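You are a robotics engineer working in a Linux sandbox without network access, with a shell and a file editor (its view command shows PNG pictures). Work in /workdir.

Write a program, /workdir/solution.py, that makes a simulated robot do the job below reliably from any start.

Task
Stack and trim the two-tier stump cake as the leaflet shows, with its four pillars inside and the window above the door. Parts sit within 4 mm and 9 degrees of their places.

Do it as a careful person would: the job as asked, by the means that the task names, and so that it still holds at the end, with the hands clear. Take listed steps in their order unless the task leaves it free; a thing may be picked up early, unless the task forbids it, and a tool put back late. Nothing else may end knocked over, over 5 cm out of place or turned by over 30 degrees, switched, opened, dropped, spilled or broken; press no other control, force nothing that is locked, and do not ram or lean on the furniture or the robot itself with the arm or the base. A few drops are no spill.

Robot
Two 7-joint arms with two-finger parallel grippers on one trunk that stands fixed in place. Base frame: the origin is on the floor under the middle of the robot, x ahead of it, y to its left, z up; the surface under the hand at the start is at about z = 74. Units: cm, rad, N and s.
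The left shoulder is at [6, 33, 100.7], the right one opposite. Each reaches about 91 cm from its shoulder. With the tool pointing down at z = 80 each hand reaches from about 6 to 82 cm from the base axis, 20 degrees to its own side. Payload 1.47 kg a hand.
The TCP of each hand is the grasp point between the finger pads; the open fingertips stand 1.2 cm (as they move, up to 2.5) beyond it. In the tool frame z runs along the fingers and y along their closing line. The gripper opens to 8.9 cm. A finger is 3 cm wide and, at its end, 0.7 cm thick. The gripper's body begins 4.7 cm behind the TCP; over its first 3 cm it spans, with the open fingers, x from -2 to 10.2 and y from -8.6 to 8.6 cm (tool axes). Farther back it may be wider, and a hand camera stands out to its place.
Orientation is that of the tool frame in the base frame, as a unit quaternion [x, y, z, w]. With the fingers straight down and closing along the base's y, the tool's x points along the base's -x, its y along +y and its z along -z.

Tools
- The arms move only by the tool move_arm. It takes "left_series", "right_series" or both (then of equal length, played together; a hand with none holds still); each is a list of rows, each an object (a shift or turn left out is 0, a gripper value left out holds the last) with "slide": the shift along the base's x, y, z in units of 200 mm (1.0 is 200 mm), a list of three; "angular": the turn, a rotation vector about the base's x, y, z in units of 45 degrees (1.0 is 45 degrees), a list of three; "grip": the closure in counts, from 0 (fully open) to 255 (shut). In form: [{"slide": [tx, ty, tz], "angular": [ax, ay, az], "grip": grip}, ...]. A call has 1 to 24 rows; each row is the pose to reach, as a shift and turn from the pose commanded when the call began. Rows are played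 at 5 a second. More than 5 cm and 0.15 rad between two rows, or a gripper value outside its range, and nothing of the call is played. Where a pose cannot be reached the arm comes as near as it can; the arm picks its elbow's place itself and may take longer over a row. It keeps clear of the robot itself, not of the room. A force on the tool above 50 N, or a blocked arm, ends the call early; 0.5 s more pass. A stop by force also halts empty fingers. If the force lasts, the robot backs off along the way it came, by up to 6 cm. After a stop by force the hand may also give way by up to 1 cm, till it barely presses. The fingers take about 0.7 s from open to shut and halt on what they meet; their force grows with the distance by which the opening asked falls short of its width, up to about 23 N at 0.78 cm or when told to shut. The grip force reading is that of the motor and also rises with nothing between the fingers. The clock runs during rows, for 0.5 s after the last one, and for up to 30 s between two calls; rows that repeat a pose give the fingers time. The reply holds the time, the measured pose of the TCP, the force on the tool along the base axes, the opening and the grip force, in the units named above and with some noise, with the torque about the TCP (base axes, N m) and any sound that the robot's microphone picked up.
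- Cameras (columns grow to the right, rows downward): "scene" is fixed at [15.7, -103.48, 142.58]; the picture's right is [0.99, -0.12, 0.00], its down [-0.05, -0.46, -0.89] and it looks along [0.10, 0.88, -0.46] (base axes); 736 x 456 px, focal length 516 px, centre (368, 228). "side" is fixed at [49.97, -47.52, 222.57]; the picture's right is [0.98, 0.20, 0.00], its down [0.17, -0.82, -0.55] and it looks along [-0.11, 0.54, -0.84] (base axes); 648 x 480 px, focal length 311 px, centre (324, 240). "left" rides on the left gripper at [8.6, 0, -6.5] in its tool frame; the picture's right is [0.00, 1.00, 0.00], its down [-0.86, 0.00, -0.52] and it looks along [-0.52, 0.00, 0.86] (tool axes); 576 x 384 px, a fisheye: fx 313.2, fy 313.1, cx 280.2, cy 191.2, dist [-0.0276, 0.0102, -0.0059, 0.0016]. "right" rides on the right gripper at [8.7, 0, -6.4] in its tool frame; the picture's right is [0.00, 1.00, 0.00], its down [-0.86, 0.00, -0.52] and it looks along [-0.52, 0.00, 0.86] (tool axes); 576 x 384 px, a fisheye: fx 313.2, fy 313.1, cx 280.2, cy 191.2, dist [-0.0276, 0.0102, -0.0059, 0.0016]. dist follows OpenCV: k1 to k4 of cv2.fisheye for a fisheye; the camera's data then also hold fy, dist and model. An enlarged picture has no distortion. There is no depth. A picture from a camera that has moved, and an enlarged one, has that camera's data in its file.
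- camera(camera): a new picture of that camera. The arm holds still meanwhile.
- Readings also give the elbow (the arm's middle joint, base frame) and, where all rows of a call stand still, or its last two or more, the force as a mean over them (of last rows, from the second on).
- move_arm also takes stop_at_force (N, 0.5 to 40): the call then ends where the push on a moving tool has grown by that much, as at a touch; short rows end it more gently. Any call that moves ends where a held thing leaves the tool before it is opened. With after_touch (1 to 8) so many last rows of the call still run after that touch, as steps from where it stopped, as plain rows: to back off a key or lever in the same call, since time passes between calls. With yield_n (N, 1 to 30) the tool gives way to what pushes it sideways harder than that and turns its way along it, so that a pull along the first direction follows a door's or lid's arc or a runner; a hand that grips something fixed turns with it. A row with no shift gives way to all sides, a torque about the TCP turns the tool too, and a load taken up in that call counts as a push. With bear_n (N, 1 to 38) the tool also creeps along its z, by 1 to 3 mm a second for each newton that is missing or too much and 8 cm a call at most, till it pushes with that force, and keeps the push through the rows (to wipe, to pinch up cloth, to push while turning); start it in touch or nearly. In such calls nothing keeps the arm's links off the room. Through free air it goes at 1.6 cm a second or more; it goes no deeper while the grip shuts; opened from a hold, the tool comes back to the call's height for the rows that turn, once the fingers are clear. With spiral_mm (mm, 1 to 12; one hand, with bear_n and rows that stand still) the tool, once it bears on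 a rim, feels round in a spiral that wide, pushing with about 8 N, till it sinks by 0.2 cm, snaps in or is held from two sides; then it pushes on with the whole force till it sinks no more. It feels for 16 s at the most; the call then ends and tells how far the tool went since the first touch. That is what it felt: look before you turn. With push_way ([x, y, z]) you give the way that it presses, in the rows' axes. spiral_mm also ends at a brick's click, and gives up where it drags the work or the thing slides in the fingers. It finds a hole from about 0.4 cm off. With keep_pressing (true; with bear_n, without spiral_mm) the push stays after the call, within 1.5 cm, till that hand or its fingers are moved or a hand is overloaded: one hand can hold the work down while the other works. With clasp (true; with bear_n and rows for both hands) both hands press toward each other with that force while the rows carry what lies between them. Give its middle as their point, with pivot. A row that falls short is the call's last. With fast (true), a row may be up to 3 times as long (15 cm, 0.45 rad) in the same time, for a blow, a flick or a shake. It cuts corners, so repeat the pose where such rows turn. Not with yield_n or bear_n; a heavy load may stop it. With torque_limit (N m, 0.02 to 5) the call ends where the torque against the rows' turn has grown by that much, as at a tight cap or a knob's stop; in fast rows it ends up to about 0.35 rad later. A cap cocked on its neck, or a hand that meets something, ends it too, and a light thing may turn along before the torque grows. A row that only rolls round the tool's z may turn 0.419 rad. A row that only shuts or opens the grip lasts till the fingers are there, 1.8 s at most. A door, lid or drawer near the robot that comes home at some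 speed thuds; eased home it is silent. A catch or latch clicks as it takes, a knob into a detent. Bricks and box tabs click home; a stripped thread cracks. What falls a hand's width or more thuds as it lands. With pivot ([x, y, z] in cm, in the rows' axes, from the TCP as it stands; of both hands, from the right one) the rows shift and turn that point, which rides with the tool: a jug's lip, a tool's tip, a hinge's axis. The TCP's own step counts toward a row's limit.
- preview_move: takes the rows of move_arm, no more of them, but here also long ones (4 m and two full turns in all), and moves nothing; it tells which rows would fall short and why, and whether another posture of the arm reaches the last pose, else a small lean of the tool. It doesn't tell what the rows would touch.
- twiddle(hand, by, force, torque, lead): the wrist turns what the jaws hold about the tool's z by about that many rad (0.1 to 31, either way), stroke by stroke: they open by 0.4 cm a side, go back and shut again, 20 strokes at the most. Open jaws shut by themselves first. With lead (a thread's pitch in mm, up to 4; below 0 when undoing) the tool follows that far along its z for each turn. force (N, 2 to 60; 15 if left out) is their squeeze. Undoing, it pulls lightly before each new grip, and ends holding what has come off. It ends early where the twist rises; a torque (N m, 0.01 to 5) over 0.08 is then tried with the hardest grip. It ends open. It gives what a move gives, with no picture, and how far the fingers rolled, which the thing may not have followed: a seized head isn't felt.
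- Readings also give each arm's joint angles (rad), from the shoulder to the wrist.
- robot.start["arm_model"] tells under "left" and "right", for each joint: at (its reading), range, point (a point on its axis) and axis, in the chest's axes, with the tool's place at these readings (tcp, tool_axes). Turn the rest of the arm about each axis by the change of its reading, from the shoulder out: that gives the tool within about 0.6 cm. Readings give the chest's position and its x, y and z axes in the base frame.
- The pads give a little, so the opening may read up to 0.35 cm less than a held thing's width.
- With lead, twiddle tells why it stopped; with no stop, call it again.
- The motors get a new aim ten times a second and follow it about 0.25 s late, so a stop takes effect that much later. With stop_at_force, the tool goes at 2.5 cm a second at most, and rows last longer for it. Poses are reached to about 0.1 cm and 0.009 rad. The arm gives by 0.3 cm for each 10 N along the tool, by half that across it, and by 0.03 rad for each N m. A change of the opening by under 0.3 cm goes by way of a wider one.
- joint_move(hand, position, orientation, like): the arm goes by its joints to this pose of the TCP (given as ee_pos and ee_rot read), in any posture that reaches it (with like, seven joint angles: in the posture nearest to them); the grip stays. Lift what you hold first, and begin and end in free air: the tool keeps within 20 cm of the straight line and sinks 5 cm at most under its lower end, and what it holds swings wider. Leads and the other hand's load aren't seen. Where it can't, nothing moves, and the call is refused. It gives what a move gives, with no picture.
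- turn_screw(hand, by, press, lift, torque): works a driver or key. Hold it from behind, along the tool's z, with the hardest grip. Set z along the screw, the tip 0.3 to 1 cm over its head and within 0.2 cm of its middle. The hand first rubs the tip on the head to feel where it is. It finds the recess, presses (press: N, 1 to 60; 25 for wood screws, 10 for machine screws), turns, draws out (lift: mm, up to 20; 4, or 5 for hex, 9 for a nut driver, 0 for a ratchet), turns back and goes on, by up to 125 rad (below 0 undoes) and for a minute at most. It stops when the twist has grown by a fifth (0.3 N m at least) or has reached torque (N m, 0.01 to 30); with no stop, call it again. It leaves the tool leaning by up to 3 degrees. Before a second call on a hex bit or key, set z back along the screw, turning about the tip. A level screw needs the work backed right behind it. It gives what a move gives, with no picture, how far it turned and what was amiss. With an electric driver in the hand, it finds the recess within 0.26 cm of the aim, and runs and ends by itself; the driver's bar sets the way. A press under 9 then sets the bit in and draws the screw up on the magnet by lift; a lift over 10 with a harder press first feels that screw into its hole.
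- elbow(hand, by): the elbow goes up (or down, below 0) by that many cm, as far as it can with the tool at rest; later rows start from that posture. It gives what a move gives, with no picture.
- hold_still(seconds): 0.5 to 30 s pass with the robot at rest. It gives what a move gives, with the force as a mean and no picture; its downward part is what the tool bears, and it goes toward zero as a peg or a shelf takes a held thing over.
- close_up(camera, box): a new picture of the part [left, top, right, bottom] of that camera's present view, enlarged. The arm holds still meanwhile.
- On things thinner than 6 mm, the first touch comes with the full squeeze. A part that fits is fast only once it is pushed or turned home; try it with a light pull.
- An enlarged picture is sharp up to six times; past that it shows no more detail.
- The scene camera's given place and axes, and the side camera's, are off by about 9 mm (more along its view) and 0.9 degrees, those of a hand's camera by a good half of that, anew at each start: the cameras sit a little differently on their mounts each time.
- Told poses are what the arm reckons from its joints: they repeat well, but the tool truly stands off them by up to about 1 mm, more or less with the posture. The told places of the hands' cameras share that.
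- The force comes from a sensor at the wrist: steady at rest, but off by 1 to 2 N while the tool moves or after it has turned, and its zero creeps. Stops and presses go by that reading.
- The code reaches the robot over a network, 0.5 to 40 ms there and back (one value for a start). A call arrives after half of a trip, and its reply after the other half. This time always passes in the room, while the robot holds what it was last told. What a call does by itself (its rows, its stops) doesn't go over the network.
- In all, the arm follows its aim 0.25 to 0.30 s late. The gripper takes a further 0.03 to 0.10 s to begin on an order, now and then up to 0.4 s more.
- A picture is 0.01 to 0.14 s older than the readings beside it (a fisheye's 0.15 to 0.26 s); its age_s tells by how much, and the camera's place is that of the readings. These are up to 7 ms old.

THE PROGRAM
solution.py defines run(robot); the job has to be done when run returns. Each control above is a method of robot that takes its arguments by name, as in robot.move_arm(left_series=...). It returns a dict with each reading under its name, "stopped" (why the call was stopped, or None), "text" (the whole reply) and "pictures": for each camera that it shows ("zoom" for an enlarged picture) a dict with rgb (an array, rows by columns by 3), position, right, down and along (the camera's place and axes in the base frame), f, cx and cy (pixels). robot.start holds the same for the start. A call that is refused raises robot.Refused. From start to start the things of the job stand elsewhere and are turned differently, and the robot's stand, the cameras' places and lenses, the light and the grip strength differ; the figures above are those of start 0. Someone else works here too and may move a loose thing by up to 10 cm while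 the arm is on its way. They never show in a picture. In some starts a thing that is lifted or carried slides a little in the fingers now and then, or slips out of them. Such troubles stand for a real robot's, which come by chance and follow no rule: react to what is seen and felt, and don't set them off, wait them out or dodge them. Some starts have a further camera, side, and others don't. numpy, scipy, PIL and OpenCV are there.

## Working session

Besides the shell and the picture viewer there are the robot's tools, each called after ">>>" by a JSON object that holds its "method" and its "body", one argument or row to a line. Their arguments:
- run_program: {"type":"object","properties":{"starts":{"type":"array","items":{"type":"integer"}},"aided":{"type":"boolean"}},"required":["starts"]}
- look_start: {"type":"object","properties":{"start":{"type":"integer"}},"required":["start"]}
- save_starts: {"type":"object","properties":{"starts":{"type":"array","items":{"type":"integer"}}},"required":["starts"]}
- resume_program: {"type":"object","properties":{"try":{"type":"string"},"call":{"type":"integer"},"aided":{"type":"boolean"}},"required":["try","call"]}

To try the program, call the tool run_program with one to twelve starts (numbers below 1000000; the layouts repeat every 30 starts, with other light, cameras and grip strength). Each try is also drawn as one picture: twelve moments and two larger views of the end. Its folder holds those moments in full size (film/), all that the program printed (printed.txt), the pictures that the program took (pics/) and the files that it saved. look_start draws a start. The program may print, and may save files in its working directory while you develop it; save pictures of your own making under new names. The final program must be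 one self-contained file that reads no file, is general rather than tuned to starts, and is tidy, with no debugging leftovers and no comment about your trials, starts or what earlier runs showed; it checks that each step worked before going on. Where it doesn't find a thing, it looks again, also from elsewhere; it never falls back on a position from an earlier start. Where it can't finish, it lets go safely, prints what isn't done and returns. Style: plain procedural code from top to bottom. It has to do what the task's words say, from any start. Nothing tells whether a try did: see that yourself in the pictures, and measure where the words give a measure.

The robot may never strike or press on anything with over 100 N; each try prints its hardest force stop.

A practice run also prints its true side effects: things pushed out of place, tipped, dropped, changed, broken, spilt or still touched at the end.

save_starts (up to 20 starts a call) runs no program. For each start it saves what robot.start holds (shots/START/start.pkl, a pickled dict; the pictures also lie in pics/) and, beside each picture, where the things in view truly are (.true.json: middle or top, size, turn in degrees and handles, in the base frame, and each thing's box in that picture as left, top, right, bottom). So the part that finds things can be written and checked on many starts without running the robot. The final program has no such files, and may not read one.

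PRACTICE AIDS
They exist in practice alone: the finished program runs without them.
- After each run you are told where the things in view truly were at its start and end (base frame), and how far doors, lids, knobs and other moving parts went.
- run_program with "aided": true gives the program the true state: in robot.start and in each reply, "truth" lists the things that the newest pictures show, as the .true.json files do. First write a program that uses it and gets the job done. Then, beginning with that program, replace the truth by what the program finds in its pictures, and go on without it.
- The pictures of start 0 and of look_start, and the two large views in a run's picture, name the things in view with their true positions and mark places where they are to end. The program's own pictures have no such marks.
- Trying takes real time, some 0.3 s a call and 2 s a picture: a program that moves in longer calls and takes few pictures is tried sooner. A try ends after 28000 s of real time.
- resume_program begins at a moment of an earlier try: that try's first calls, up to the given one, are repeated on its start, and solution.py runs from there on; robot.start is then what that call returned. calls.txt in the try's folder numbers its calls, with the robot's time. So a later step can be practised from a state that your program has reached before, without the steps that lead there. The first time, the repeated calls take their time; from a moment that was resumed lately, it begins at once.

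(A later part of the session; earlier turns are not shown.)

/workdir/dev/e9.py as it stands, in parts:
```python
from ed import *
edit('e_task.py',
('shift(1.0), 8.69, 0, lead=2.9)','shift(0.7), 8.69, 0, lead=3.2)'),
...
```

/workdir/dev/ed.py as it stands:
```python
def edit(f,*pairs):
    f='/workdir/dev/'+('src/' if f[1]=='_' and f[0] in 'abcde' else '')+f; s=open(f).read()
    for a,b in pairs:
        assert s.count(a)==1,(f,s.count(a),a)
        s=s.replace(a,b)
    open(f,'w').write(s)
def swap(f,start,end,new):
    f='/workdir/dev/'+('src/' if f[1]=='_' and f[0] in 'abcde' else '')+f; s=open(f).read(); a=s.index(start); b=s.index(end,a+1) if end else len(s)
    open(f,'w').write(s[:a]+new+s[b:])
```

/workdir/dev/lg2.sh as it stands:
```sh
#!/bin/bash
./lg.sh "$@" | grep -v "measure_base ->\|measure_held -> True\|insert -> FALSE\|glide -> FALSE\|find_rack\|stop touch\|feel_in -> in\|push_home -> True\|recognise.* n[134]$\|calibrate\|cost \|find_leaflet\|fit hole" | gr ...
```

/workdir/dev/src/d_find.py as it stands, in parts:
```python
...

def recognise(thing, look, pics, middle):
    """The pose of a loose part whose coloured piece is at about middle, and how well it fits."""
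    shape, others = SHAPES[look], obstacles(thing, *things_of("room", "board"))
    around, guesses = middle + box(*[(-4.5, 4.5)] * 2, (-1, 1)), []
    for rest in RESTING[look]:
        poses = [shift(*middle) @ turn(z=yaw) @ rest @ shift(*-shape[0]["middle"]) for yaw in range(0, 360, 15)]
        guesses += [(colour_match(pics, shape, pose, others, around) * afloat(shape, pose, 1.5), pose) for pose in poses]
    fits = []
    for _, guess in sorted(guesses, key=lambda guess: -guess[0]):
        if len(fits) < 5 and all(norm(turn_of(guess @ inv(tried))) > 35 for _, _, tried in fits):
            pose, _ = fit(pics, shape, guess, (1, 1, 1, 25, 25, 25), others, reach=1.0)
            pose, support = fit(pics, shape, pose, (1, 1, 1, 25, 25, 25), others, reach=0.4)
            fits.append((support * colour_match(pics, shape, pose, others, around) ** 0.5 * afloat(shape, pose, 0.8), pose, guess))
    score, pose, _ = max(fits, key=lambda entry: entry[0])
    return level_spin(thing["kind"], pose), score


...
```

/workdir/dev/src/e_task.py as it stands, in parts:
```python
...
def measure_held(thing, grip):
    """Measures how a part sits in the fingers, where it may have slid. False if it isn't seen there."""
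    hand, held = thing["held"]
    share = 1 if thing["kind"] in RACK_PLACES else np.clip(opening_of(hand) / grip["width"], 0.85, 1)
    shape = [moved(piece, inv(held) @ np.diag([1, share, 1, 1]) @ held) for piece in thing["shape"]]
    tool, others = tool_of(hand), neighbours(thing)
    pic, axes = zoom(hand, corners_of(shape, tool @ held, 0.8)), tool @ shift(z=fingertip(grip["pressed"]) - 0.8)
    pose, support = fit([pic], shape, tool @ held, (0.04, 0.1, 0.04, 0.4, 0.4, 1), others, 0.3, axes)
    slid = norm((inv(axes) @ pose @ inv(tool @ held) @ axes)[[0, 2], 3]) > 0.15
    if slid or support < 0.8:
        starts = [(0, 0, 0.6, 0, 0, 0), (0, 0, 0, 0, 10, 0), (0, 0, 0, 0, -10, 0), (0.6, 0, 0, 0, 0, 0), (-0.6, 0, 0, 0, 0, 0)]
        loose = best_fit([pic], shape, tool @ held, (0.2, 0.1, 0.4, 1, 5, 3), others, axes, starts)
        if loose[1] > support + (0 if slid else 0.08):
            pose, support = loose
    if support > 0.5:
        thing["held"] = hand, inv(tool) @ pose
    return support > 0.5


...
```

```bash
cd /workdir/dev; python3 - <<'EOF'
from ed import *
edit('e_task.py',('''        starts = [(0, 0, 0.6, 0, 0, 0), (0, 0, 0, 0, 10, 0), (0, 0, 0, 0, -10, 0), (0.6, 0, 0, 0, 0, 0), (-0.6, 0, 0, 0, 0, 0)]
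''','''        starts = [(x, 0, z, 0, pitch, 0) for x, z, pitch in ((0, 0.6, 0), (0, 1.2, 0), (0.6, 0, 0), (-0.6, 0, 0), (0, 0, 10), (0, 0, -10))]
'''))
EOF
cat > step.sh <<'EOF'
#!/bin/bash
# step.sh RUN : the log of the steps that had trouble
python3 - "$@" <<'PY'
import sys,re
L=open('/workdir/runs/%s/log.txt'%sys.argv[1]).read().split('\n'); S=[[]]
for l in L:
    if 'fit_part ===' in l: S.append([])
    S[-1].append(l)
for s in S[1:]:
    if any(re.search(sys.argv[2] if len(sys.argv)>2 else 'FAILED|FALSE|-> False|NONE',l) for l in s):
        for l in s:
            if re.search('fit |find_|measure_base -> True|REFUSED|glide|swing',l) or ('recognise' in l and not l.endswith(('n2','n3'))): continue
            print(re.sub(r'\s+',' ',l).replace(',','').replace('stop touch','T').replace('measure_held ->','mh')[:135])
PY
EOF
chmod +x step.sh; ./step.sh 022_start79 | head -120
```

```text
 205 329 fit_part === door
 216 343 recognise -> door [43.04 10.14 76.63] h3.8 t0.2 0.87 n2
 216 343 plan_for -> right fam0 c2.7 final True w5.0 pick [43.19 7.94 77.5] h-86.2 t164.9 put [50.35 5.31 78.89] h-177.4 t165.0
 229 366 grasp -> True open 3.36 gf 17.2 at [43.01 10.27 76.66] h3.6 t0.2 ERR [-0.09 0.17 -0.04] yaw 4/4 tilt 0/0
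 238 386 mh True ERR [0.34 0.14 -0.19] yaw -87/-88 tilt 17/4
 240 390 T 2.5 [46.88 5.02 79.16] F [-0.3 0.0 0.2]
 242 392 mh True ERR [-0.02 0.11 -0.09] yaw -87/-88 tilt 14/7
 245 396 T 2.5 [46.75 5.07 78.83] F [-0.3 0.4 0.4]
 247 397 mh True ERR [-0.01 0.2 -0.1] yaw -88/-88 tilt 0/21
 248 398 T 4 [46.28 5.04 78.66] F [0.2 0.2 0.0]
 249 400 T 2.5 [46.62 4.99 78.76] F [-0.2 -0.3 0.6]
 251 401 mh True ERR [-0.0 0.1 -0.04] yaw -88/-88 tilt 1/20
 253 405 T 2.5 [47.05 5.04 78.95] F [0.3 0.1 0.2]
 255 406 mh True ERR [-0.07 0.12 -0.07] yaw -88/-88 tilt 0/21
 256 408 T 4 [46.37 5.03 78.68] F [-0.4 -0.4 0.2]
 257 409 T 2.5 [46.57 5.0 78.75] F [-0.1 -0.3 0.7]
 259 410 mh True ERR [-0.0 0.12 -0.05] yaw -87/-87 tilt 0/20
 260 412 T 4 [46.23 4.89 78.64] F [0.1 0.0 0.8]
 261 413 T 2.5 [46.25 4.89 78.64] F [0.1 -0.1 -0.2]
 263 414 mh True ERR [-0.03 0.15 -0.09] yaw -87/-87 tilt 0/21
 266 418 T 2.5 [46.53 5.19 78.75] F [-0.2 0.0 0.4]
 268 419 mh True ERR [-0.01 0.15 -0.07] yaw -88/-87 tilt 0/21
 270 422 T 2.5 [46.84 4.81 78.86] F [-0.1 -0.2 0.2]
 272 424 mh True ERR [-0.0 0.06 -0.08] yaw -87/-87 tilt 0/21
 274 426 T 2.5 [46.8 5.23 78.85] F [0.0 -0.1 0.0]
 276 428 mh True ERR [0.02 0.08 -0.11] yaw -87/-87 tilt 0/21
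 278 430 T 2.5 [46.42 4.79 78.67] F [-0.2 1.2 2.7]
 280 431 mh True ERR [-0.04 0.11 -0.1] yaw -88/-87 tilt 0/20
 282 434 T 4 [46.22 5.24 78.58] F [0.0 0.0 0.7]
 283 434 T 2.5 [46.21 5.25 78.57] F [0.2 0.1 0.1]
 285 436 mh True ERR [0.0 0.17 -0.07] yaw -87/-87 tilt 0/21
 288 441 T 2.5 [47.25 5.07 79.03] F [-0.4 0.2 0.1]
 290 443 mh True ERR [0.01 0.16 -0.05] yaw -87/-87 tilt 0/20
 291 444 T 4 [46.37 4.96 78.68] F [0.0 0.0 -0.2]
 292 445 T 2.5 [46.47 4.96 78.71] F [-0.1 -0.1 0.7]
 294 447 mh True ERR [-0.06 0.13 -0.05] yaw -87/-87 tilt 0/21
 297 451 T 2.5 [47.28 5.02 79.07] F [0.0 0.1 -0.4]
 298 453 feel_in -> FAILED
 306 464 mh True ERR [-0.01 0.12 -0.12] yaw -87/-87 tilt 0/21
 309 467 T 2.5 [46.6 4.94 78.73] F [-0.1 0.0 0.7]
 311 468 mh True ERR [-0.05 0.17 -0.08] yaw -87/-86 tilt 0/21
 313 472 T 2.5 [46.84 4.98 78.83] F [-0.3 0.1 0.2]
 315 473 mh True ERR [0.01 0.13 -0.02] yaw -88/-87 tilt 0/21
 316 474 T 4 [46.45 4.92 78.69] F [-0.2 0.0 0.2]
 317 476 T 2.5 [46.44 4.93 78.68] F [-0.3 -0.4 0.4]
 319 477 mh True ERR [-0.04 0.1 -0.11] yaw -87/-86 tilt 0/21
 321 481 T 2.5 [46.97 5.0 78.9] F [0.2 -0.3 0.3]
 323 482 mh True ERR [0.04 0.13 -0.07] yaw -88/-87 tilt 0/21
 324 483 T 4 [46.27 4.92 78.61] F [-0.2 0.0 0.2]
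 325 485 T 2.5 [46.38 4.95 78.67] F [0.1 0.1 0.2]
 327 486 mh True ERR [0.02 0.12 -0.05] yaw -88/-87 tilt 0/21
 330 489 T 2.5 [46.6 4.74 78.75] F [0.3 0.0 0.8]
 332 491 mh True ERR [-0.0 0.15 -0.12] yaw -88/-87 tilt 0/21
 334 493 T 2.5 [46.43 5.1 78.67] F [-0.4 0.5 0.3]
 336 494 mh True ERR [-0.06 0.15 -0.07] yaw -87/-86 tilt 0/21
 339 498 T 2.5 [46.89 4.72 78.85] F [-0.4 0.1 0.3]
 341 500 mh True ERR [0.01 0.13 -0.08] yaw -87/-86 tilt 0/21
 343 502 T 2.5 [46.73 5.16 78.78] F [-0.4 0.5 -0.1]
 345 504 mh True ERR [0.04 0.11 -0.07] yaw -88/-87 tilt 0/21
 347 506 T 2.5 [46.39 4.89 78.62] F [-0.1 1.1 2.5]
 349 508 mh True ERR [-0.03 0.14 -0.05] yaw -87/-86 tilt 0/22
 351 510 T 4 [46.39 5.16 78.62] F [0.0 -0.1 1.7]
 352 511 T 2.5 [46.3 5.18 78.6] F [-0.2 0.0 1.1]
 354 512 mh True ERR [-0.03 0.12 -0.08] yaw -88/-87 tilt 0/21
 357 517 T 2.5 [47.0 5.01 78.9] F [0.3 0.2 0.1]
 359 518 mh True ERR [-0.06 0.14 -0.06] yaw -88/-87 tilt 0/21
 360 520 T 4 [46.29 4.97 78.61] F [-0.6 -0.1 0.7]
 361 521 T 2.5 [46.44 4.94 78.66] F [0.1 0.3 0.2]
 363 522 mh True ERR [0.02 0.14 -0.08] yaw -87/-86 tilt 0/21
 366 527 T 2.5 [47.25 4.96 79.04] F [-0.4 0.4 -0.3]
 367 529 feel_in -> FAILED
 368 530 insert -> FALSE
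 368 530 set_down [43.01 10.27 76.66] h3.6 t0.2
 373 545 mh True ERR [-0.08 0.05 -0.12] yaw 3/4 tilt 2/22
 374 547 T 3 [43.32 7.27 78.45] F [-0.7 -0.1 0.3]
 387 565 recognise -> door [42.94 13.13 76.05] h4.4 t43.8 0.94 n2
 387 565 plan_for -> left fam2 c3.9 final True w5.0 pick [42.99 12.22 78.04] h-85.9 t146.2 put [50.52 5.3 78.84] h-177.3 t170.0
 396 583 grasp -> True open 3.36 gf 17.8 at [42.89 13.15 76.06] h4.0 t43.7 ERR [-0.01 0.08 0.08] yaw 4/4 tilt 44/43
 405 598 mh True ERR [-0.04 0.14 0.12] yaw -87/-87 tilt 0/1
 407 600 T 4 [47.07 5.21 78.78] F [-0.3 0.2 -0.2]
 408 602 T 2.5 [47.04 5.19 78.79] F [-1.2 -0.1 -0.6]
 410 603 mh True ERR [0.01 0.08 0.14] yaw -87/-87 tilt 0/1
 413 608 T 2.5 [48.22 5.19 78.95] F [0.3 -0.5 -3.3]
 415 610 mh True ERR [-0.02 0.13 0.13] yaw -88/-87 tilt 0/1
 416 611 T 4 [47.38 5.19 78.83] F [0.1 -0.1 0.0]
 417 614 T 2.5 [47.98 5.18 78.83] F [0.1 0.0 0.2]
 419 615 mh True ERR [-0.05 0.14 0.1] yaw -87/-87 tilt 0/1
 421 619 T 2.5 [47.99 5.21 79.07] F [-0.4 0.2 -0.3]
 423 620 mh True ERR [-0.0 0.11 0.16] yaw -87/-87 tilt 1/1
 424 622 T 4 [47.42 5.2 78.81] F [0.0 -0.2 0.1]
 425 623 T 2.5 [47.76 5.14 78.83] F [0.1 0.2 0.4]
 427 624 mh True ERR [-0.03 0.15 0.12] yaw -87/-87 tilt 0/1
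 429 629 T 2.5 [48.34 5.02 78.84] F [-0.2 0.0 0.1]
 431 631 mh True ERR [-0.1 0.09 0.12] yaw -87/-87 tilt 0/1
 433 635 T 2.5 [48.36 5.39 78.83] F [0.1 -0.9 -0.2]
 435 637 mh True ERR [-0.03 0.07 0.12] yaw -87/-87 tilt 0/1
 437 640 T 2.5 [47.8 5.03 79.05] F [0.2 0.0 0.2]
 439 641 mh True ERR [-0.01 0.11 0.09] yaw -87/-88 tilt 3/5
 441 646 T 2.5 [48.55 5.46 79.2] F [0.4 -0.4 -2.2]
 443 647 mh True ERR [-0.06 0.1 0.12] yaw -87/-88 tilt 0/1
 444 649 T 4 [47.73 4.98 79.13] F [0.1 0.0 0.1]
 445 651 T 2.5 [48.28 5.02 79.16] F [0.2 -0.1 0.1]
 447 653 mh True ERR [-0.07 0.12 0.1] yaw -87/-88 tilt 0/1
 449 655 T 2.5 [47.77 5.39 79.12] F [-0.4 -0.3 2.6]
 451 656 mh True ERR [-0.01 0.09 0.1] yaw -87/-88 tilt 0/2
 453 660 T 2.5 [48.31 5.17 79.38] F [-0.8 0.0 -0.1]
 455 662 mh True ERR [0.03 0.12 0.15] yaw -87/-88 tilt 0/1
 456 663 T 4 [47.68 5.19 79.12] F [-0.2 0.1 -0.1]
 457 664 T 2.5 [47.77 5.14 79.12] F [0.1 0.1 0.2]
 459 666 mh True ERR [-0.07 0.14 0.13] yaw -87/-88 tilt 0/1
 461 670 T 2.5 [48.29 5.21 79.62] F [-0.6 0.1 -0.3]
 462 671 feel_in -> FAILED
 470 683 mh True ERR [-0.06 0.05 0.14] yaw -87/-88 tilt 0/1
 473 688 feel_in -> in at [-0.06 -2.32 -0.03 -0.1 0.0 0.1]
 475 692 T 3 [50.98 5.36 79.17] F [-1.0 -0.2 -0.8]
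 475 692 push_home -> True end [-0.01 -0.03 -0.03 -0.1 0.0 -0.1]
 478 695 sits -> home [-0.03 -0.13 0.08 0.3 0.1 -0.2] ERR [-0.11 0.15 0.25] yaw -88/-88 tilt 0/0
 547 820 fit_part === fungus
 553 829 recognise -> fungus [46.02 -26.29 74.72] h-101.7 t5.1 0.91 n2
 553 829 plan_for -> left fam80 c4.7 final True w6.0 pick [44.01 -25.93 76.75] h168.0 t171.0 put [53.72 13.38 82.6] h137.2 t176.0Exception ignored on flushing sys.stdout:
BrokenPipeError: [Errno 32] Broken pipe
```

```bash
cd /workdir; ls; ls dev; wc -l dev/src/*.py; ls runs 2>/dev/null | tail -20; cat dev/build.sh
```

```text
__pycache__
dev
pics
runs
shots
solution.py
start0
build.sh
cal1l.npy
cal1r.npy
dl.py
e1.py
e2.py
e3.py
e4.py
e5.py
e6.py
e7.py
e8.py
e9.py
ed.py
kin.py
lg.sh
lg2.sh
mont.py
old
olib.py
refine.py
replay.py
resume.sh
show.py
src
st1.py
step.sh
sv.py
t1.py
t10.py
t11.py
t12.py
t13.py
t14.py
t15.py
t16.py
t17.py
t18.py
t19.py
t2.py
t20.py
t21.py
t22.py
t23.py
t24.py
t25.py
t26.py
t27.py
t3.py
t30.py
t31.py
t32.py
t33.py
t34.py
t35.py
t36.py
t37.py
t38.py
t39.py
t4.py
t40.py
t41.py
t42.py
t43.py
t5.py
t6.py
t7.py
t8.py
t9.py
truth.py
wrap.py
x1.py
x2.py
x3.py
x4.py
x5.py
x_drop.py
x_drop2.py
x_mix.py
x_only9.py
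x_t2.py
x_tier.py
xlib.py
  220 dev/src/a_base.py
  215 dev/src/b_vision.py
  310 dev/src/c_arm.py
  437 dev/src/d_find.py
  614 dev/src/e_task.py
 1796 total
021_start49
021_start60
021_start63
022_start61
022_start62
022_start64
022_start65
022_start66
022_start67
022_start68
022_start69
022_start76
022_start77
022_start78
022_start79
023_start69
024_start69
025_start69
026_start69
027_start69
#!/bin/bash
cd /workdir/dev
if [ "$1" = final ]; then cat src/*.py > ../solution.py; else cat src/*.py wrap.py $1 > ../solution.py; fi
python3 -m py_compile ../solution.py && wc -l ../solution.py
```

```bash
cd /workdir; cat dev/src/e_task.py | head -420
```

```text
# ---------------------------------------------------------------- choosing grips

# For each part: the way it goes in (its own axes), how deep, and the sideways offsets tried if it won't.
ROUND_TRIES = [(0, 0), (0.2, 0), (-0.2, 0), (0, 0.2), (0, -0.2), (0.4, 0), (-0.4, 0)]
SLOT_TRIES = ([(up, 0) for up in (0, 0.1, -0.1, 0.2, -0.2)] + list(itertools.product((0, 0.13, -0.13), (0.22, -0.22)))
              + [(up, 0) for up in (0.3, -0.3, 0.42)])
WAYS = {
    "pillar": ((0, 0, -1), 9.0, ROUND_TRIES),
    "tier": ((0, 0, -1), 1.0, ROUND_TRIES),
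    "door": ((0, 1, 0), 2.8, SLOT_TRIES),
    "fungus": ((0, 1, 0), 2.8, SLOT_TRIES),
    "toadstool": ((0, 0, -1), 2.13, ROUND_TRIES),
    "candle": ((0, 0, -1), 2.0, ROUND_TRIES),
}
HOVER = 7.0
# The fingers are told to shut only so much beyond a part's width: cake crushes.
SQUEEZE = {"pillar": 0.75, "tier": 0.81, "door": 0.9, "fungus": 0.8, "toadstool": 0.72, "candle": 0.65}
SOFT = 0.96  # Cake and marzipan then give to about this share of their width.


def grips_of(kind):
    """The ways to hold a part, as tool poses in its frame. Grips of a family differ only by a spin."""
    grips = []

    def add(tips, width, cost, spins=(0,), slack=1.2, lead=0.0, carry_only=False):
        family, pressed = len(grips), width if kind in RACK_PLACES else SOFT * width
        grips.extend(dict(tool=turn(z=spin) @ tips @ shift(z=-fingertip(pressed)), width=width, pressed=pressed,
                          opening=min(FULL_OPEN, width + slack), shut=width - min(SQUEEZE[kind], 0.55 + 0.11 * width),
                          cost=cost, lead=lead, family=family, carry_only=carry_only) for spin in spins)

    around = range(0, 360, 15)
    if kind in ("pillar", "candle"):
        radius, top = (0.9, 9.15) if kind == "pillar" else (0.45, 6.6)
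        for pitch in (0, 12, -12):
            add(shift(z=top - 1.6) @ aim(0, pitch), 2 * radius, abs(pitch) / 8, around)
        for pitch in (45, 60):
            bite = (radius - 0.12) / (math.sin(math.radians(pitch)) + math.cos(math.radians(pitch)))
            add(shift(z=top - 1.2) @ aim(0, pitch) @ shift(1.55 - bite, 0, bite), 2 * radius, 5 + pitch / 30, around, 1.0)
        for share, pitch in itertools.product((0.5, 0.15, 0.85), (90, -90)):
            add(shift(z=share * top) @ aim(0, pitch) @ shift(z=radius - 0.12), 2 * radius, 1 + 3 * abs(share - 0.5),
                (0, 180), 0.8, carry_only=True)
    elif kind == "tier":
        for heading in (60, 90, 120, 210, 240, 270, 300, 330):  # Across flats of its twelve sides, and off the window.
            add(shift(z=2.8) @ aim(heading) @ shift(0.7), 8.69, 0, lead=3.2)
    elif kind == "toadstool":
        for pitch, slack in itertools.product((38, 50, 28, 62, 73), (1.2, 0.7)):
            add(shift(z=2.67) @ aim(0, pitch) @ shift(0.4, 0, 0.75), 3.2, abs(pitch - 42) / 15 + 1.2 - slack, around, slack)
        for pitch, side in itertools.product((55, 73, 90, 105, 120, 135), (1, -1)):
            if pitch <= 90:
                add(shift(z=0.4) @ aim(0, side * pitch) @ shift(z=0.3), 1.7, 1.5, around, 0.8, carry_only=True)
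            add(shift(z=2.67) @ aim(0, side * pitch) @ shift(-0.7 * side * (pitch > 100), 0, 0.6), 3.2, 1, around, carry_only=True)
    elif kind == "fungus":
        sides = (shift(z=-0.42), turn(y=180) @ shift(z=-0.55))
        for lift, slack in itertools.product((0, 0.2, 0.4), (1.2, 0.7)):
            extra = 4 * lift + 1.2 - slack
            for pitch, y, cost in ((4, -1.7, 0), (0, -1.7, 0.2), (11, -1.55, 0.8), (-8, -1.9, 0.8)):
                z = -0.42 + lift + 1.55 * math.sin(math.radians(abs(pitch)))
                add(shift(0, y, z) @ aim(90, pitch), 4.76, cost + extra, slack=slack)
            for side, heading, pitch in itertools.product(sides, (90, 270, 60, 120, 240, 300), (0, 20, -20)):
                add(side @ shift(0, -1.27, lift) @ aim(heading, pitch) @ shift(-0.9 * np.sign(pitch), 0, -abs(pitch) / 85),
                    4.76 if heading % 90 == 0 else 4.5, 0.5 + extra + abs(pitch) / 20, slack=slack, carry_only=True)
        for side, heading in itertools.product(sides, (90, 270)):
            add(side @ shift(0, 1.8, 0.07) @ aim(heading), 1.58, 1.5, slack=1.0, carry_only=True)
        for pitch in (55, 62):
            add(shift(0, -0.9, 0.72) @ turn(y=180) @ aim(270, -pitch) @ shift(1.55), 4.76, 1, carry_only=True)
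    else:
        for pitch, slack in itertools.product((15, 10, 22, 30), (1.4, 0.8)):
            corner = shift(0, -0.08, -1.8 + 2.7 * math.tan(math.radians(pitch)))
            add(corner @ aim(90, pitch) @ shift(1.55), 3.58, abs(pitch - 15) / 10 + 1.4 - slack, slack=slack)
        for heading, pitch in itertools.product((90, 270), range(-100, 101, 20)):
            add(shift(0, -0.46, 0.2) @ aim(heading, pitch) @ shift(z=0.9), 3.58, 1, slack=1.4, carry_only=True)
        for heading, pitch in ((90, -45), (90, -60), (270, 45), (270, 60)):
            add(shift(0, 1.25, -0.35) @ aim(heading, pitch), 1.58, 1.5, slack=1.0, carry_only=True)
        for heading, pitch in itertools.product((0, 180), (0, 45, -45, 60, -60, 90, -90)):
            add(shift(0, -0.46, 0.69) @ aim(heading, pitch) @ shift(z=-0.3 - abs(pitch) / 150), 1.0, 1.5, carry_only=True)
    return grips


def stop_short(thing, part_pose, tool):
    """How far short of its place a part must be let go, so that the fingers stay off the cake."""
    if thing["kind"] != "pillar":
        return 0.0
    points = apply(tool, hand_skin(1.8))
    points = points[norm(points[:, :2] - things_of("cake")[0]["pose"][:2, 3], axis=1) < 10.5]
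    return max(0.0, part_pose[2, 3] + 9.35 - points[:, 2].min(initial=np.inf))


def split_at(bodies, height):
    """The solids that reach no higher than about a height, and the others."""
    low = [apply(pose, piece["corners"])[:, 2].max() < height + 0.3 for pose, piece in bodies]
    return list(itertools.compress(bodies, low)), list(itertools.compress(bodies, np.logical_not(low)))


def grip_costs(thing, pose, grips, hands, placing):
    """For each hand, how awkward each grip is with the part at a pose; infinite if it can't be made."""
    way, depth, _ = WAYS[thing["kind"]]
    way = pose[:3, :3] @ way
    unsure = [other for other in state["things"] if other["kind"] == "board" or other["rough"]]
    below, firm = split_at(obstacles(thing, *unsure), state["table"] if placing else corners_of(thing["shape"], pose)[:, 2].min())
    soft = [body for other in unsure if other is not thing and other["pose"] is not None
            for body in placed(other["shape"], other["pose"])]
    costs, ends = np.full(len(grips), np.inf), []
    for k, grip in enumerate(grips):
        tool = pose @ grip["tool"]
        if placing:
            tool = shift(*-way * stop_short(thing, pose, tool)) @ tool
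        stations = [tool @ shift(grip["lead"], 0, -back) for back in (0, HOVER / 2, HOVER)]
        stations += [shift(*-way * (depth + 1.5)) @ pose @ grip["tool"] if placing else shift(z=6) @ tool]
        ends += [tool, stations[2], stations[3]]
        lean = 180 - tilt_of(tool)
        if lean > 75 or (placing and grip["carry_only"]):
            continue
        opened = hand_skin(grip["opening"])
        points = np.vstack([apply(tool, hand_skin(grip["pressed"])), apply(tool, opened)])
        floor_gap = clearance(points, below, enough=0.03)
        if floor_gap < -0.12:
            continue
        points = np.vstack([points] + [apply(station, opened) for station in stations])
        gap = clearance(points, firm, enough=1.2)
        if gap > 0.1:
            soft_gap = clearance(points, soft, enough=0.5)
            costs[k] = (2 * (1.2 - gap) + 4 * (0.5 - max(soft_gap, 0)) + 6 * (soft_gap < 0) + 15 * (0.03 - floor_gap) + lean / 45
                        + (0 if placing else grip["cost"] + 2 * thing["misses"].count(grip["family"])))
    result, good = {hand: costs + thing["misses"].count(hand) for hand in hands}, np.flatnonzero(costs < np.inf)
    for hand in hands if len(good) else ():
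        joints, awkward = postures(hand, [ends[3 * k + n] for k in good for n in range(3)])
        for k, three, cost in zip(good, joints.reshape(-1, 3, 7), awkward.reshape(-1, 3).max(1)):
            smooth = abs(three - three[0]).max() < 0.7
            result[hand][k] += cost if cost < np.inf and smooth and arm_clearance(hand, three, firm + below) > 0.7 else np.inf
    return result


def best_pair(grips, first, second):
    """The cheapest (cost, hand, grip, other grip) of one family that serves at two poses."""
    best = (np.inf, None, None, None)
    families = np.array([grip["family"] for grip in grips])
    for hand, family in itertools.product(first, np.unique(families)):
        members = np.flatnonzero(families == family)
        i, j = (members[costs[hand][members].argmin()] for costs in (first, second))
        cost = first[hand][i] + second[hand][j] + 0.4 * (hand != state["busy"])
        if cost < best[0]:
            best = (cost, hand, grips[i], grips[j])
    return best


def free_spots(thing, rest):
    """Poses for a part, tilted like rest, on free bits of the table: near it, and in easy reach of either hand."""
    bodies, grid = split_at(obstacles(thing), state["table"])[1], table_grid()[::10, ::10].reshape(-1, 3)
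    spots = [(room, spot) for spot in grid + (0, 0, state["table"] + 0.5) if spot[0] > grid[0, 0] + 8 and abs(spot[1]) < 50
             and (room := clearance(spot[None], bodies, enough=9)) > 5.5]
    corners, chosen = corners_of(thing["shape"], rest), []
    rest = shift(*-corners.mean(0)[:2], -0.5 - corners[:, 2].min()) @ rest
    for wish in (thing["pose"][:2, 3], (45, 0), (45, 30), (45, -30)):
        if spots:
            chosen.append(max(spots, key=lambda entry: entry[0] - 0.2 * norm(entry[1][:2] - wish))[1])
            spots = [entry for entry in spots if norm(entry[1] - chosen[-1]) > 8]
    return [shift(*spot) @ turn(z=yaw) @ rest for spot in chosen for yaw in range(0, 360, 45)]


def rests_of(thing):
    """The tilts in which a loose part may be set down on its way, and whether it then tips over by itself."""
    if thing["kind"] == "tier" or thing["base"]:
        return []
    if thing["kind"] == "fungus" and tilt_of(thing["pose"]) > 100:
        return [(turn(x=-74), True), (turn(y=180), False)]
    return [(RESTING[thing["kind"]][0], False), (thing["pose"], False)]


def plan_for(thing, goal):
    """The hand and grip to take a part with, where to take it, and whether that is its place.

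    A part that lies awkwardly is first laid down elsewhere, turned so that it can be gripped well.
    """
    grips = grips_of(thing["kind"])
    taking, placing = grip_costs(thing, thing["pose"], grips, HANDS, False), grip_costs(thing, goal, grips, HANDS, True)
    if thing["kind"] == "pillar" and tilt_of(thing["pose"]) > 45:
        flipped = thing["pose"] @ shift(z=9.15) @ turn(y=180)
        by_other_end = grip_costs(thing, flipped, grips, HANDS, False)
        if best_pair(grips, by_other_end, placing)[0] < best_pair(grips, taking, placing)[0]:
            thing["pose"], taking = flipped, by_other_end
    stops = [(goal, placing, 0)]
    best = best_pair(grips, taking, placing) + (goal, True)
    for rest, tipping in rests_of(thing):
        for spot in free_spots(thing, rest) if best[0] > 12 + 5 * thing["moves"] or not stops[1:] else ():
            if best[0] > 7 + 5 * thing["moves"]:
                resting = grip_costs(thing, spot, grips, HANDS, False)
                onward = 5 if tipping else min(best_pair(grips, resting, costs)[0] + more for _, costs, more in stops)
                stops.append((spot, resting, onward + 3))
                cost, hand, grip, other = best_pair(grips, taking, resting)
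                cost += onward - 2 + 5 * thing["moves"]
                if cost < best[0]:
                    best = (cost, hand, grip, other, spot, False)
    cost, hand, grip, other, target, final = best
    if cost == np.inf:
        return None
    return dict(hand=hand, grip=grip, final=final, cost=cost, target=target @ other["tool"] @ inv(grip["tool"]))


# ---------------------------------------------------------------- taking and placing

def neighbours(thing):
    """What may hide a thing in a picture."""
    loads = [body for other in state["things"] if other["held"] and other is not thing
             for body in placed(other["shape"], tool_of(other["held"][0]) @ other["held"][1])]
    return loads + obstacles(thing, *things_of("room", "board"))


def upright_axes(thing, pose):
    """The base's axes at the middle of a part."""
    return shift(*apply(pose, thing["shape"][0]["middle"]))


def measure_anew(thing):
    """Measures the small tier, a pillar or a candle from two sides. False if it isn't there."""
    pics, pose = [], thing["pose"]
    for _ in range(2):
        pic = view(HANDS, corners_of(thing["shape"], pose), pics, skip=[thing])
        if not pic:
            return False
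        pics.append(pic)
    if thing["kind"] == "tier":
        x, y, z = apply(pose, (0, 0, TIER_HEIGHT))
        pose, _ = find_tier("tier", pics, grid_of((x - 5, x + 5), (y - 5, y + 5)), z + np.arange(-1.5, 1.6, 0.75))
    pose, support = fit(pics, thing["shape"], pose, (1, 1, 1, 8, 8, 8), neighbours(thing), reach=1.0)
    twins = [body for other in things_of(thing["kind"]) if other is not thing and not other["rough"] and other["pose"] is not None
             for body in placed(other["shape"], other["pose"])]
    if support < 0.55 or clearance(apply(pose, [thing["shape"][0]["middle"]]), twins) < 0:
        return False
    thing["pose"] = level_spin(thing["kind"], pose)
    return True


def locate(thing):
    """Makes sure of a part's pose, looking for it anew if need be. False if it can't be found."""
    kind = thing["kind"]
    for again in range(4):
        if again:
            take_stock()
        if thing["base"] and thing["base"]["pose"][2, 3] > 0:
            return True
        while not thing["base"] and thing["pose"] is not None:
            if inspect(thing) if kind in AREAS else measure_anew(thing):
                thing["rough"], thing["lost"] = False, None
                return True
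            thing["pose"] = state["places"][kind].pop(0) if state["places"].get(kind) else None
    return False


def holds(hand, grip):
    return state["readings"][hand + "_grip_force"] > 4 and abs(opening_of(hand) - grip["pressed"]) < 0.6


def let_go(hand, thing, grip):
    """Opens the fingers a little and draws the hand back."""
    tool = tool_of(hand)
    if thing["held"]:
        thing["pose"], thing["held"] = tool @ thing["held"][1], None
    set_opening(hand, grip["opening"])
    if grip["lead"]:
        slide(hand, tool @ shift(grip["lead"]), step=0.7)
    slide(hand, tool @ shift(grip["lead"], 0, -HOVER), step=1.5, settle=2)


def straddle(hand, grip):
    """Slides the fingers sideways over a part that barely fits between them, once a light pinch has centred it."""
    start = tool_of(hand)
    slide(hand, start @ shift(-0.8), step=0.2, settle=1)
    set_opening(hand, grip["width"] - 0.75)
    set_opening(hand, grip["opening"])
    slide(hand, tool_of(hand) @ shift(0.6 - grip["lead"]), step=0.15, guard=5)
    return (inv(start) @ tool_of(hand))[0, 3] < 0.7 - grip["lead"]


def grasp(thing, hand, grip):
    """Measures a part once more from just above and grips it."""
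    state["busy"] = hand
    if not travel(hand, thing["pose"] @ grip["tool"] @ shift(grip["lead"], 0, -HOVER)):
        return False
    set_opening(hand, grip["opening"])
    pic = zoom(hand, corners_of(thing["shape"], thing["pose"], 1.0))
    sigma = (0.4, 0.4, 0.02, 1.5, 1.5, 0.1) if thing["base"] else (0.3, 0.3, 0.03, 0.5, 0.5, 2)
    starts = [(x, y, 0, 0, 0, 0) for x, y in ((0.8, 0), (-0.8, 0), (0, 0.8), (0, -0.8))]
    pose, support = best_fit([pic], thing["shape"], thing["pose"], sigma, neighbours(thing),
                             upright_axes(thing, thing["pose"]), starts)
    if support < 0.55:
        return False
    thing["pose"], before = pose, pose @ grip["tool"] @ shift(grip["lead"])
    free = slide(hand, before @ shift(z=-4.5), step=1.5) and slide(hand, before @ shift(z=-0.8), step=0.4, guard=4)
    if free and not slide(hand, before, step=0.1, guard=3):
        free = (inv(before) @ tool_of(hand))[2, 3] > -0.3
        slide(hand, tool_of(hand) @ shift(z=-0.1))
    if free and grip["lead"]:
        free = straddle(hand, grip)
        pose = pose @ shift(*(inv(pose) @ tool_of(hand) - grip["tool"])[:2, 3]) if free else pose
    if free:
        set_opening(hand, grip["shut"])
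        lacking = (16 if thing["kind"] == "tier" else 12) - state["readings"][hand + "_grip_force"]
        if lacking > 2:
            set_opening(hand, grip["shut"] - min(0.32, lacking / 30))
    if not free or not holds(hand, grip):
        let_go(hand, thing, grip)
        return False
    thing["held"], thing["from"], thing["base"] = (hand, inv(tool_of(hand)) @ pose), (pose, thing["base"]), None
    return True


def lift(thing):
    """Lifts a part that has been gripped; one whose tab is in the cake is drawn out first."""
    (hand, _), cake = thing["held"], things_of("cake")[0]
    tip = apply(thing["pose"], [(0, 2.7, 0)])
    if thing["kind"] in ("door", "fungus") and clearance(tip, placed(cake["shape"][:1], cake["pose"])) < 0.1:
        if not slide(hand, shift(*-3.5 * thing["pose"][:3, 1]) @ tool_of(hand), step=0.4, guard=6):
            return False
    return slide(hand, shift(z=3) @ tool_of(hand), step=0.5, guard=10) and slide(hand, shift(z=3) @ tool_of(hand), step=1.5)


def measure_held(thing, grip):
    """Measures how a part sits in the fingers, where it may have slid. False if it isn't seen there."""
    hand, held = thing["held"]
    share = 1 if thing["kind"] in RACK_PLACES else np.clip(opening_of(hand) / grip["width"], 0.85, 1)
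    shape = [moved(piece, inv(held) @ np.diag([1, share, 1, 1]) @ held) for piece in thing["shape"]]
    tool, others = tool_of(hand), neighbours(thing)
    pic, axes = zoom(hand, corners_of(shape, tool @ held, 0.8)), tool @ shift(z=fingertip(grip["pressed"]) - 0.8)
    pose, support = fit([pic], shape, tool @ held, (0.04, 0.1, 0.04, 0.4, 0.4, 1), others, 0.3, axes)
    slid = norm((inv(axes) @ pose @ inv(tool @ held) @ axes)[[0, 2], 3]) > 0.15
    if slid or support < 0.8:
        starts = [(x, 0, z, 0, pitch, 0) for x, z, pitch in ((0, 0.6, 0), (0, 1.2, 0), (0.6, 0, 0), (-0.6, 0, 0), (0, 0, 10), (0, 0, -10))]
        loose = best_fit([pic], shape, tool @ held, (0.2, 0.1, 0.4, 1, 5, 3), others, axes, starts)
        if loose[1] > support + (0 if slid else 0.08):
            pose, support = loose
    if support > 0.5:
        thing["held"] = hand, inv(tool) @ pose
    return support > 0.5


def measure_base(base, grip, hand, like):
    """Looks at the holes of the tier that a held part goes onto, and corrects the cake's pose."""
    cake = things_of("cake")[0]
    known = cake["pose"]
    for again in range(3):
        if again:
            pose = find_cake([snap(hand)] if again == 1 else survey(), 0.5)
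            move_thing(cake, known if pose is None else pose)
        pic = view([hand], hole_places(base), skip=[base], like=like)
        if not holds(hand, grip):
            break
        if pic:
            pose, support = best_fit([pic], base["shape"], base["pose"], (0.5, 0.5, 0.03, 0.05, 0.05, 1 + again),
                                     neighbours(base), base["pose"], [(0, 0, 0, 0, 0, yaw) for yaw in (4, -4, 8, -8) if again])
            if support > 0.55:
                move_thing(cake, pose @ inv(base["pose"]) @ cake["pose"])
                return True
    move_thing(cake, known)
    return False


def short_by(thing, goal):
    """How far a held part still is from its place, along the way it goes in."""
    hand, held = thing["held"]
    return (goal - tool_of(hand) @ held)[:3, 3] @ goal[:3, :3] @ WAYS[thing["kind"]][0]


def feel_in(thing, grip, goal, depth):
    """Pokes gently around a hole or slot. Each time the held part's tip is in, yields the tool's pose for home."""
    hand, (way, _, tries) = thing["held"][0], WAYS[thing["kind"]]
    way = goal[:3, :3] @ way
    for a, b in tries:
        if not holds(hand, grip) or not measure_held(thing, grip):
            break
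        home = goal @ inv(thing["held"][1])
        end = shift(*-way * stop_short(thing, goal, home)) @ home
        if clearance(apply(end, hand_skin(opening_of(hand))), obstacles(*things_of("board"))) < -0.2:
            break
        unsure = np.array([0.0, 0, 1]) if abs(way[2]) < 0.5 else np.cross(home[:3, 1], way)
        unsure /= norm(unsure)
        line = shift(*(a * unsure + b * np.cross(way, unsure))) @ home
        if short_by(thing, goal) > depth + 1:
            slide(hand, shift(*-way * (depth + 1.1)) @ line, step=1.0)
        slide(hand, shift(*-way * (depth + 0.45)) @ line, step=0.3, guard=4)
        went = slide(hand, shift(*-way * (depth - 0.6)) @ line, step=0.08, guard=2.5)
        if (went or short_by(thing, goal) < depth - 0.45) and holds(hand, grip):
            yield line
        back = max(0.5, depth + 0.7 - short_by(thing, goal))
        if not holds(hand, grip) or not slide(hand, shift(*-way * back) @ tool_of(hand), step=0.3, guard=8, settle=2):
            break


def push_home(thing, grip, goal, line):
    """Pushes a part on till it touches home, or as far as the fingers may go, easing it where it binds."""
    hand, way = thing["held"][0], goal[:3, :3] @ WAYS[thing["kind"]][0]
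    across = np.cross(line[:3, 1], way) / norm(np.cross(line[:3, 1], way))
    end = stop_short(thing, goal, line) or -0.8
    near = max(end, 0) + 0.45
    for ease in (0, 0.08, -0.08, 0.16, -0.16):
        eased = shift(*ease * across) @ line
        if ease:
            slide(hand, shift(*-way * (short_by(thing, goal) + 0.2)) @ eased)
        went = short_by(thing, goal) < near + 0.1 or slide(hand, shift(*-way * near) @ eased, step=0.25, guard=4)
        if went and slide(hand, shift(*-way * end) @ eased, step=0.08, guard=3):
            return thing["kind"] == "pillar"
        if short_by(thing, goal) < max(end, 0) + 0.2:
            return True
    return short_by(thing, goal) < max(end, 0) + (0.5 if thing["kind"] == "tier" else 0.9)


def insert(thing, plan, base):
    """Carries a held part to the cake, measures both, and puts it in. False if it is still out."""
    hand, grip = plan["hand"], plan["grip"]
    way, depth, _ = WAYS[thing["kind"]]
    seat = inv(base["pose"]) @ plan["target"]
    for _ in range(2):
        if not holds(hand, grip) or not measure_base(base, grip, hand, base["pose"] @ seat @ grip["tool"]):
            return False
        goal = base["pose"] @ seat
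        out = -goal[:3, :3] @ way
        if travel(hand, shift(*out * (depth + 1.2) + (0, 0, 0.6)) @ goal @ inv(thing["held"][1])):
            if any(push_home(thing, grip, goal, line) for line in feel_in(thing, grip, goal, depth)):
                return True
```

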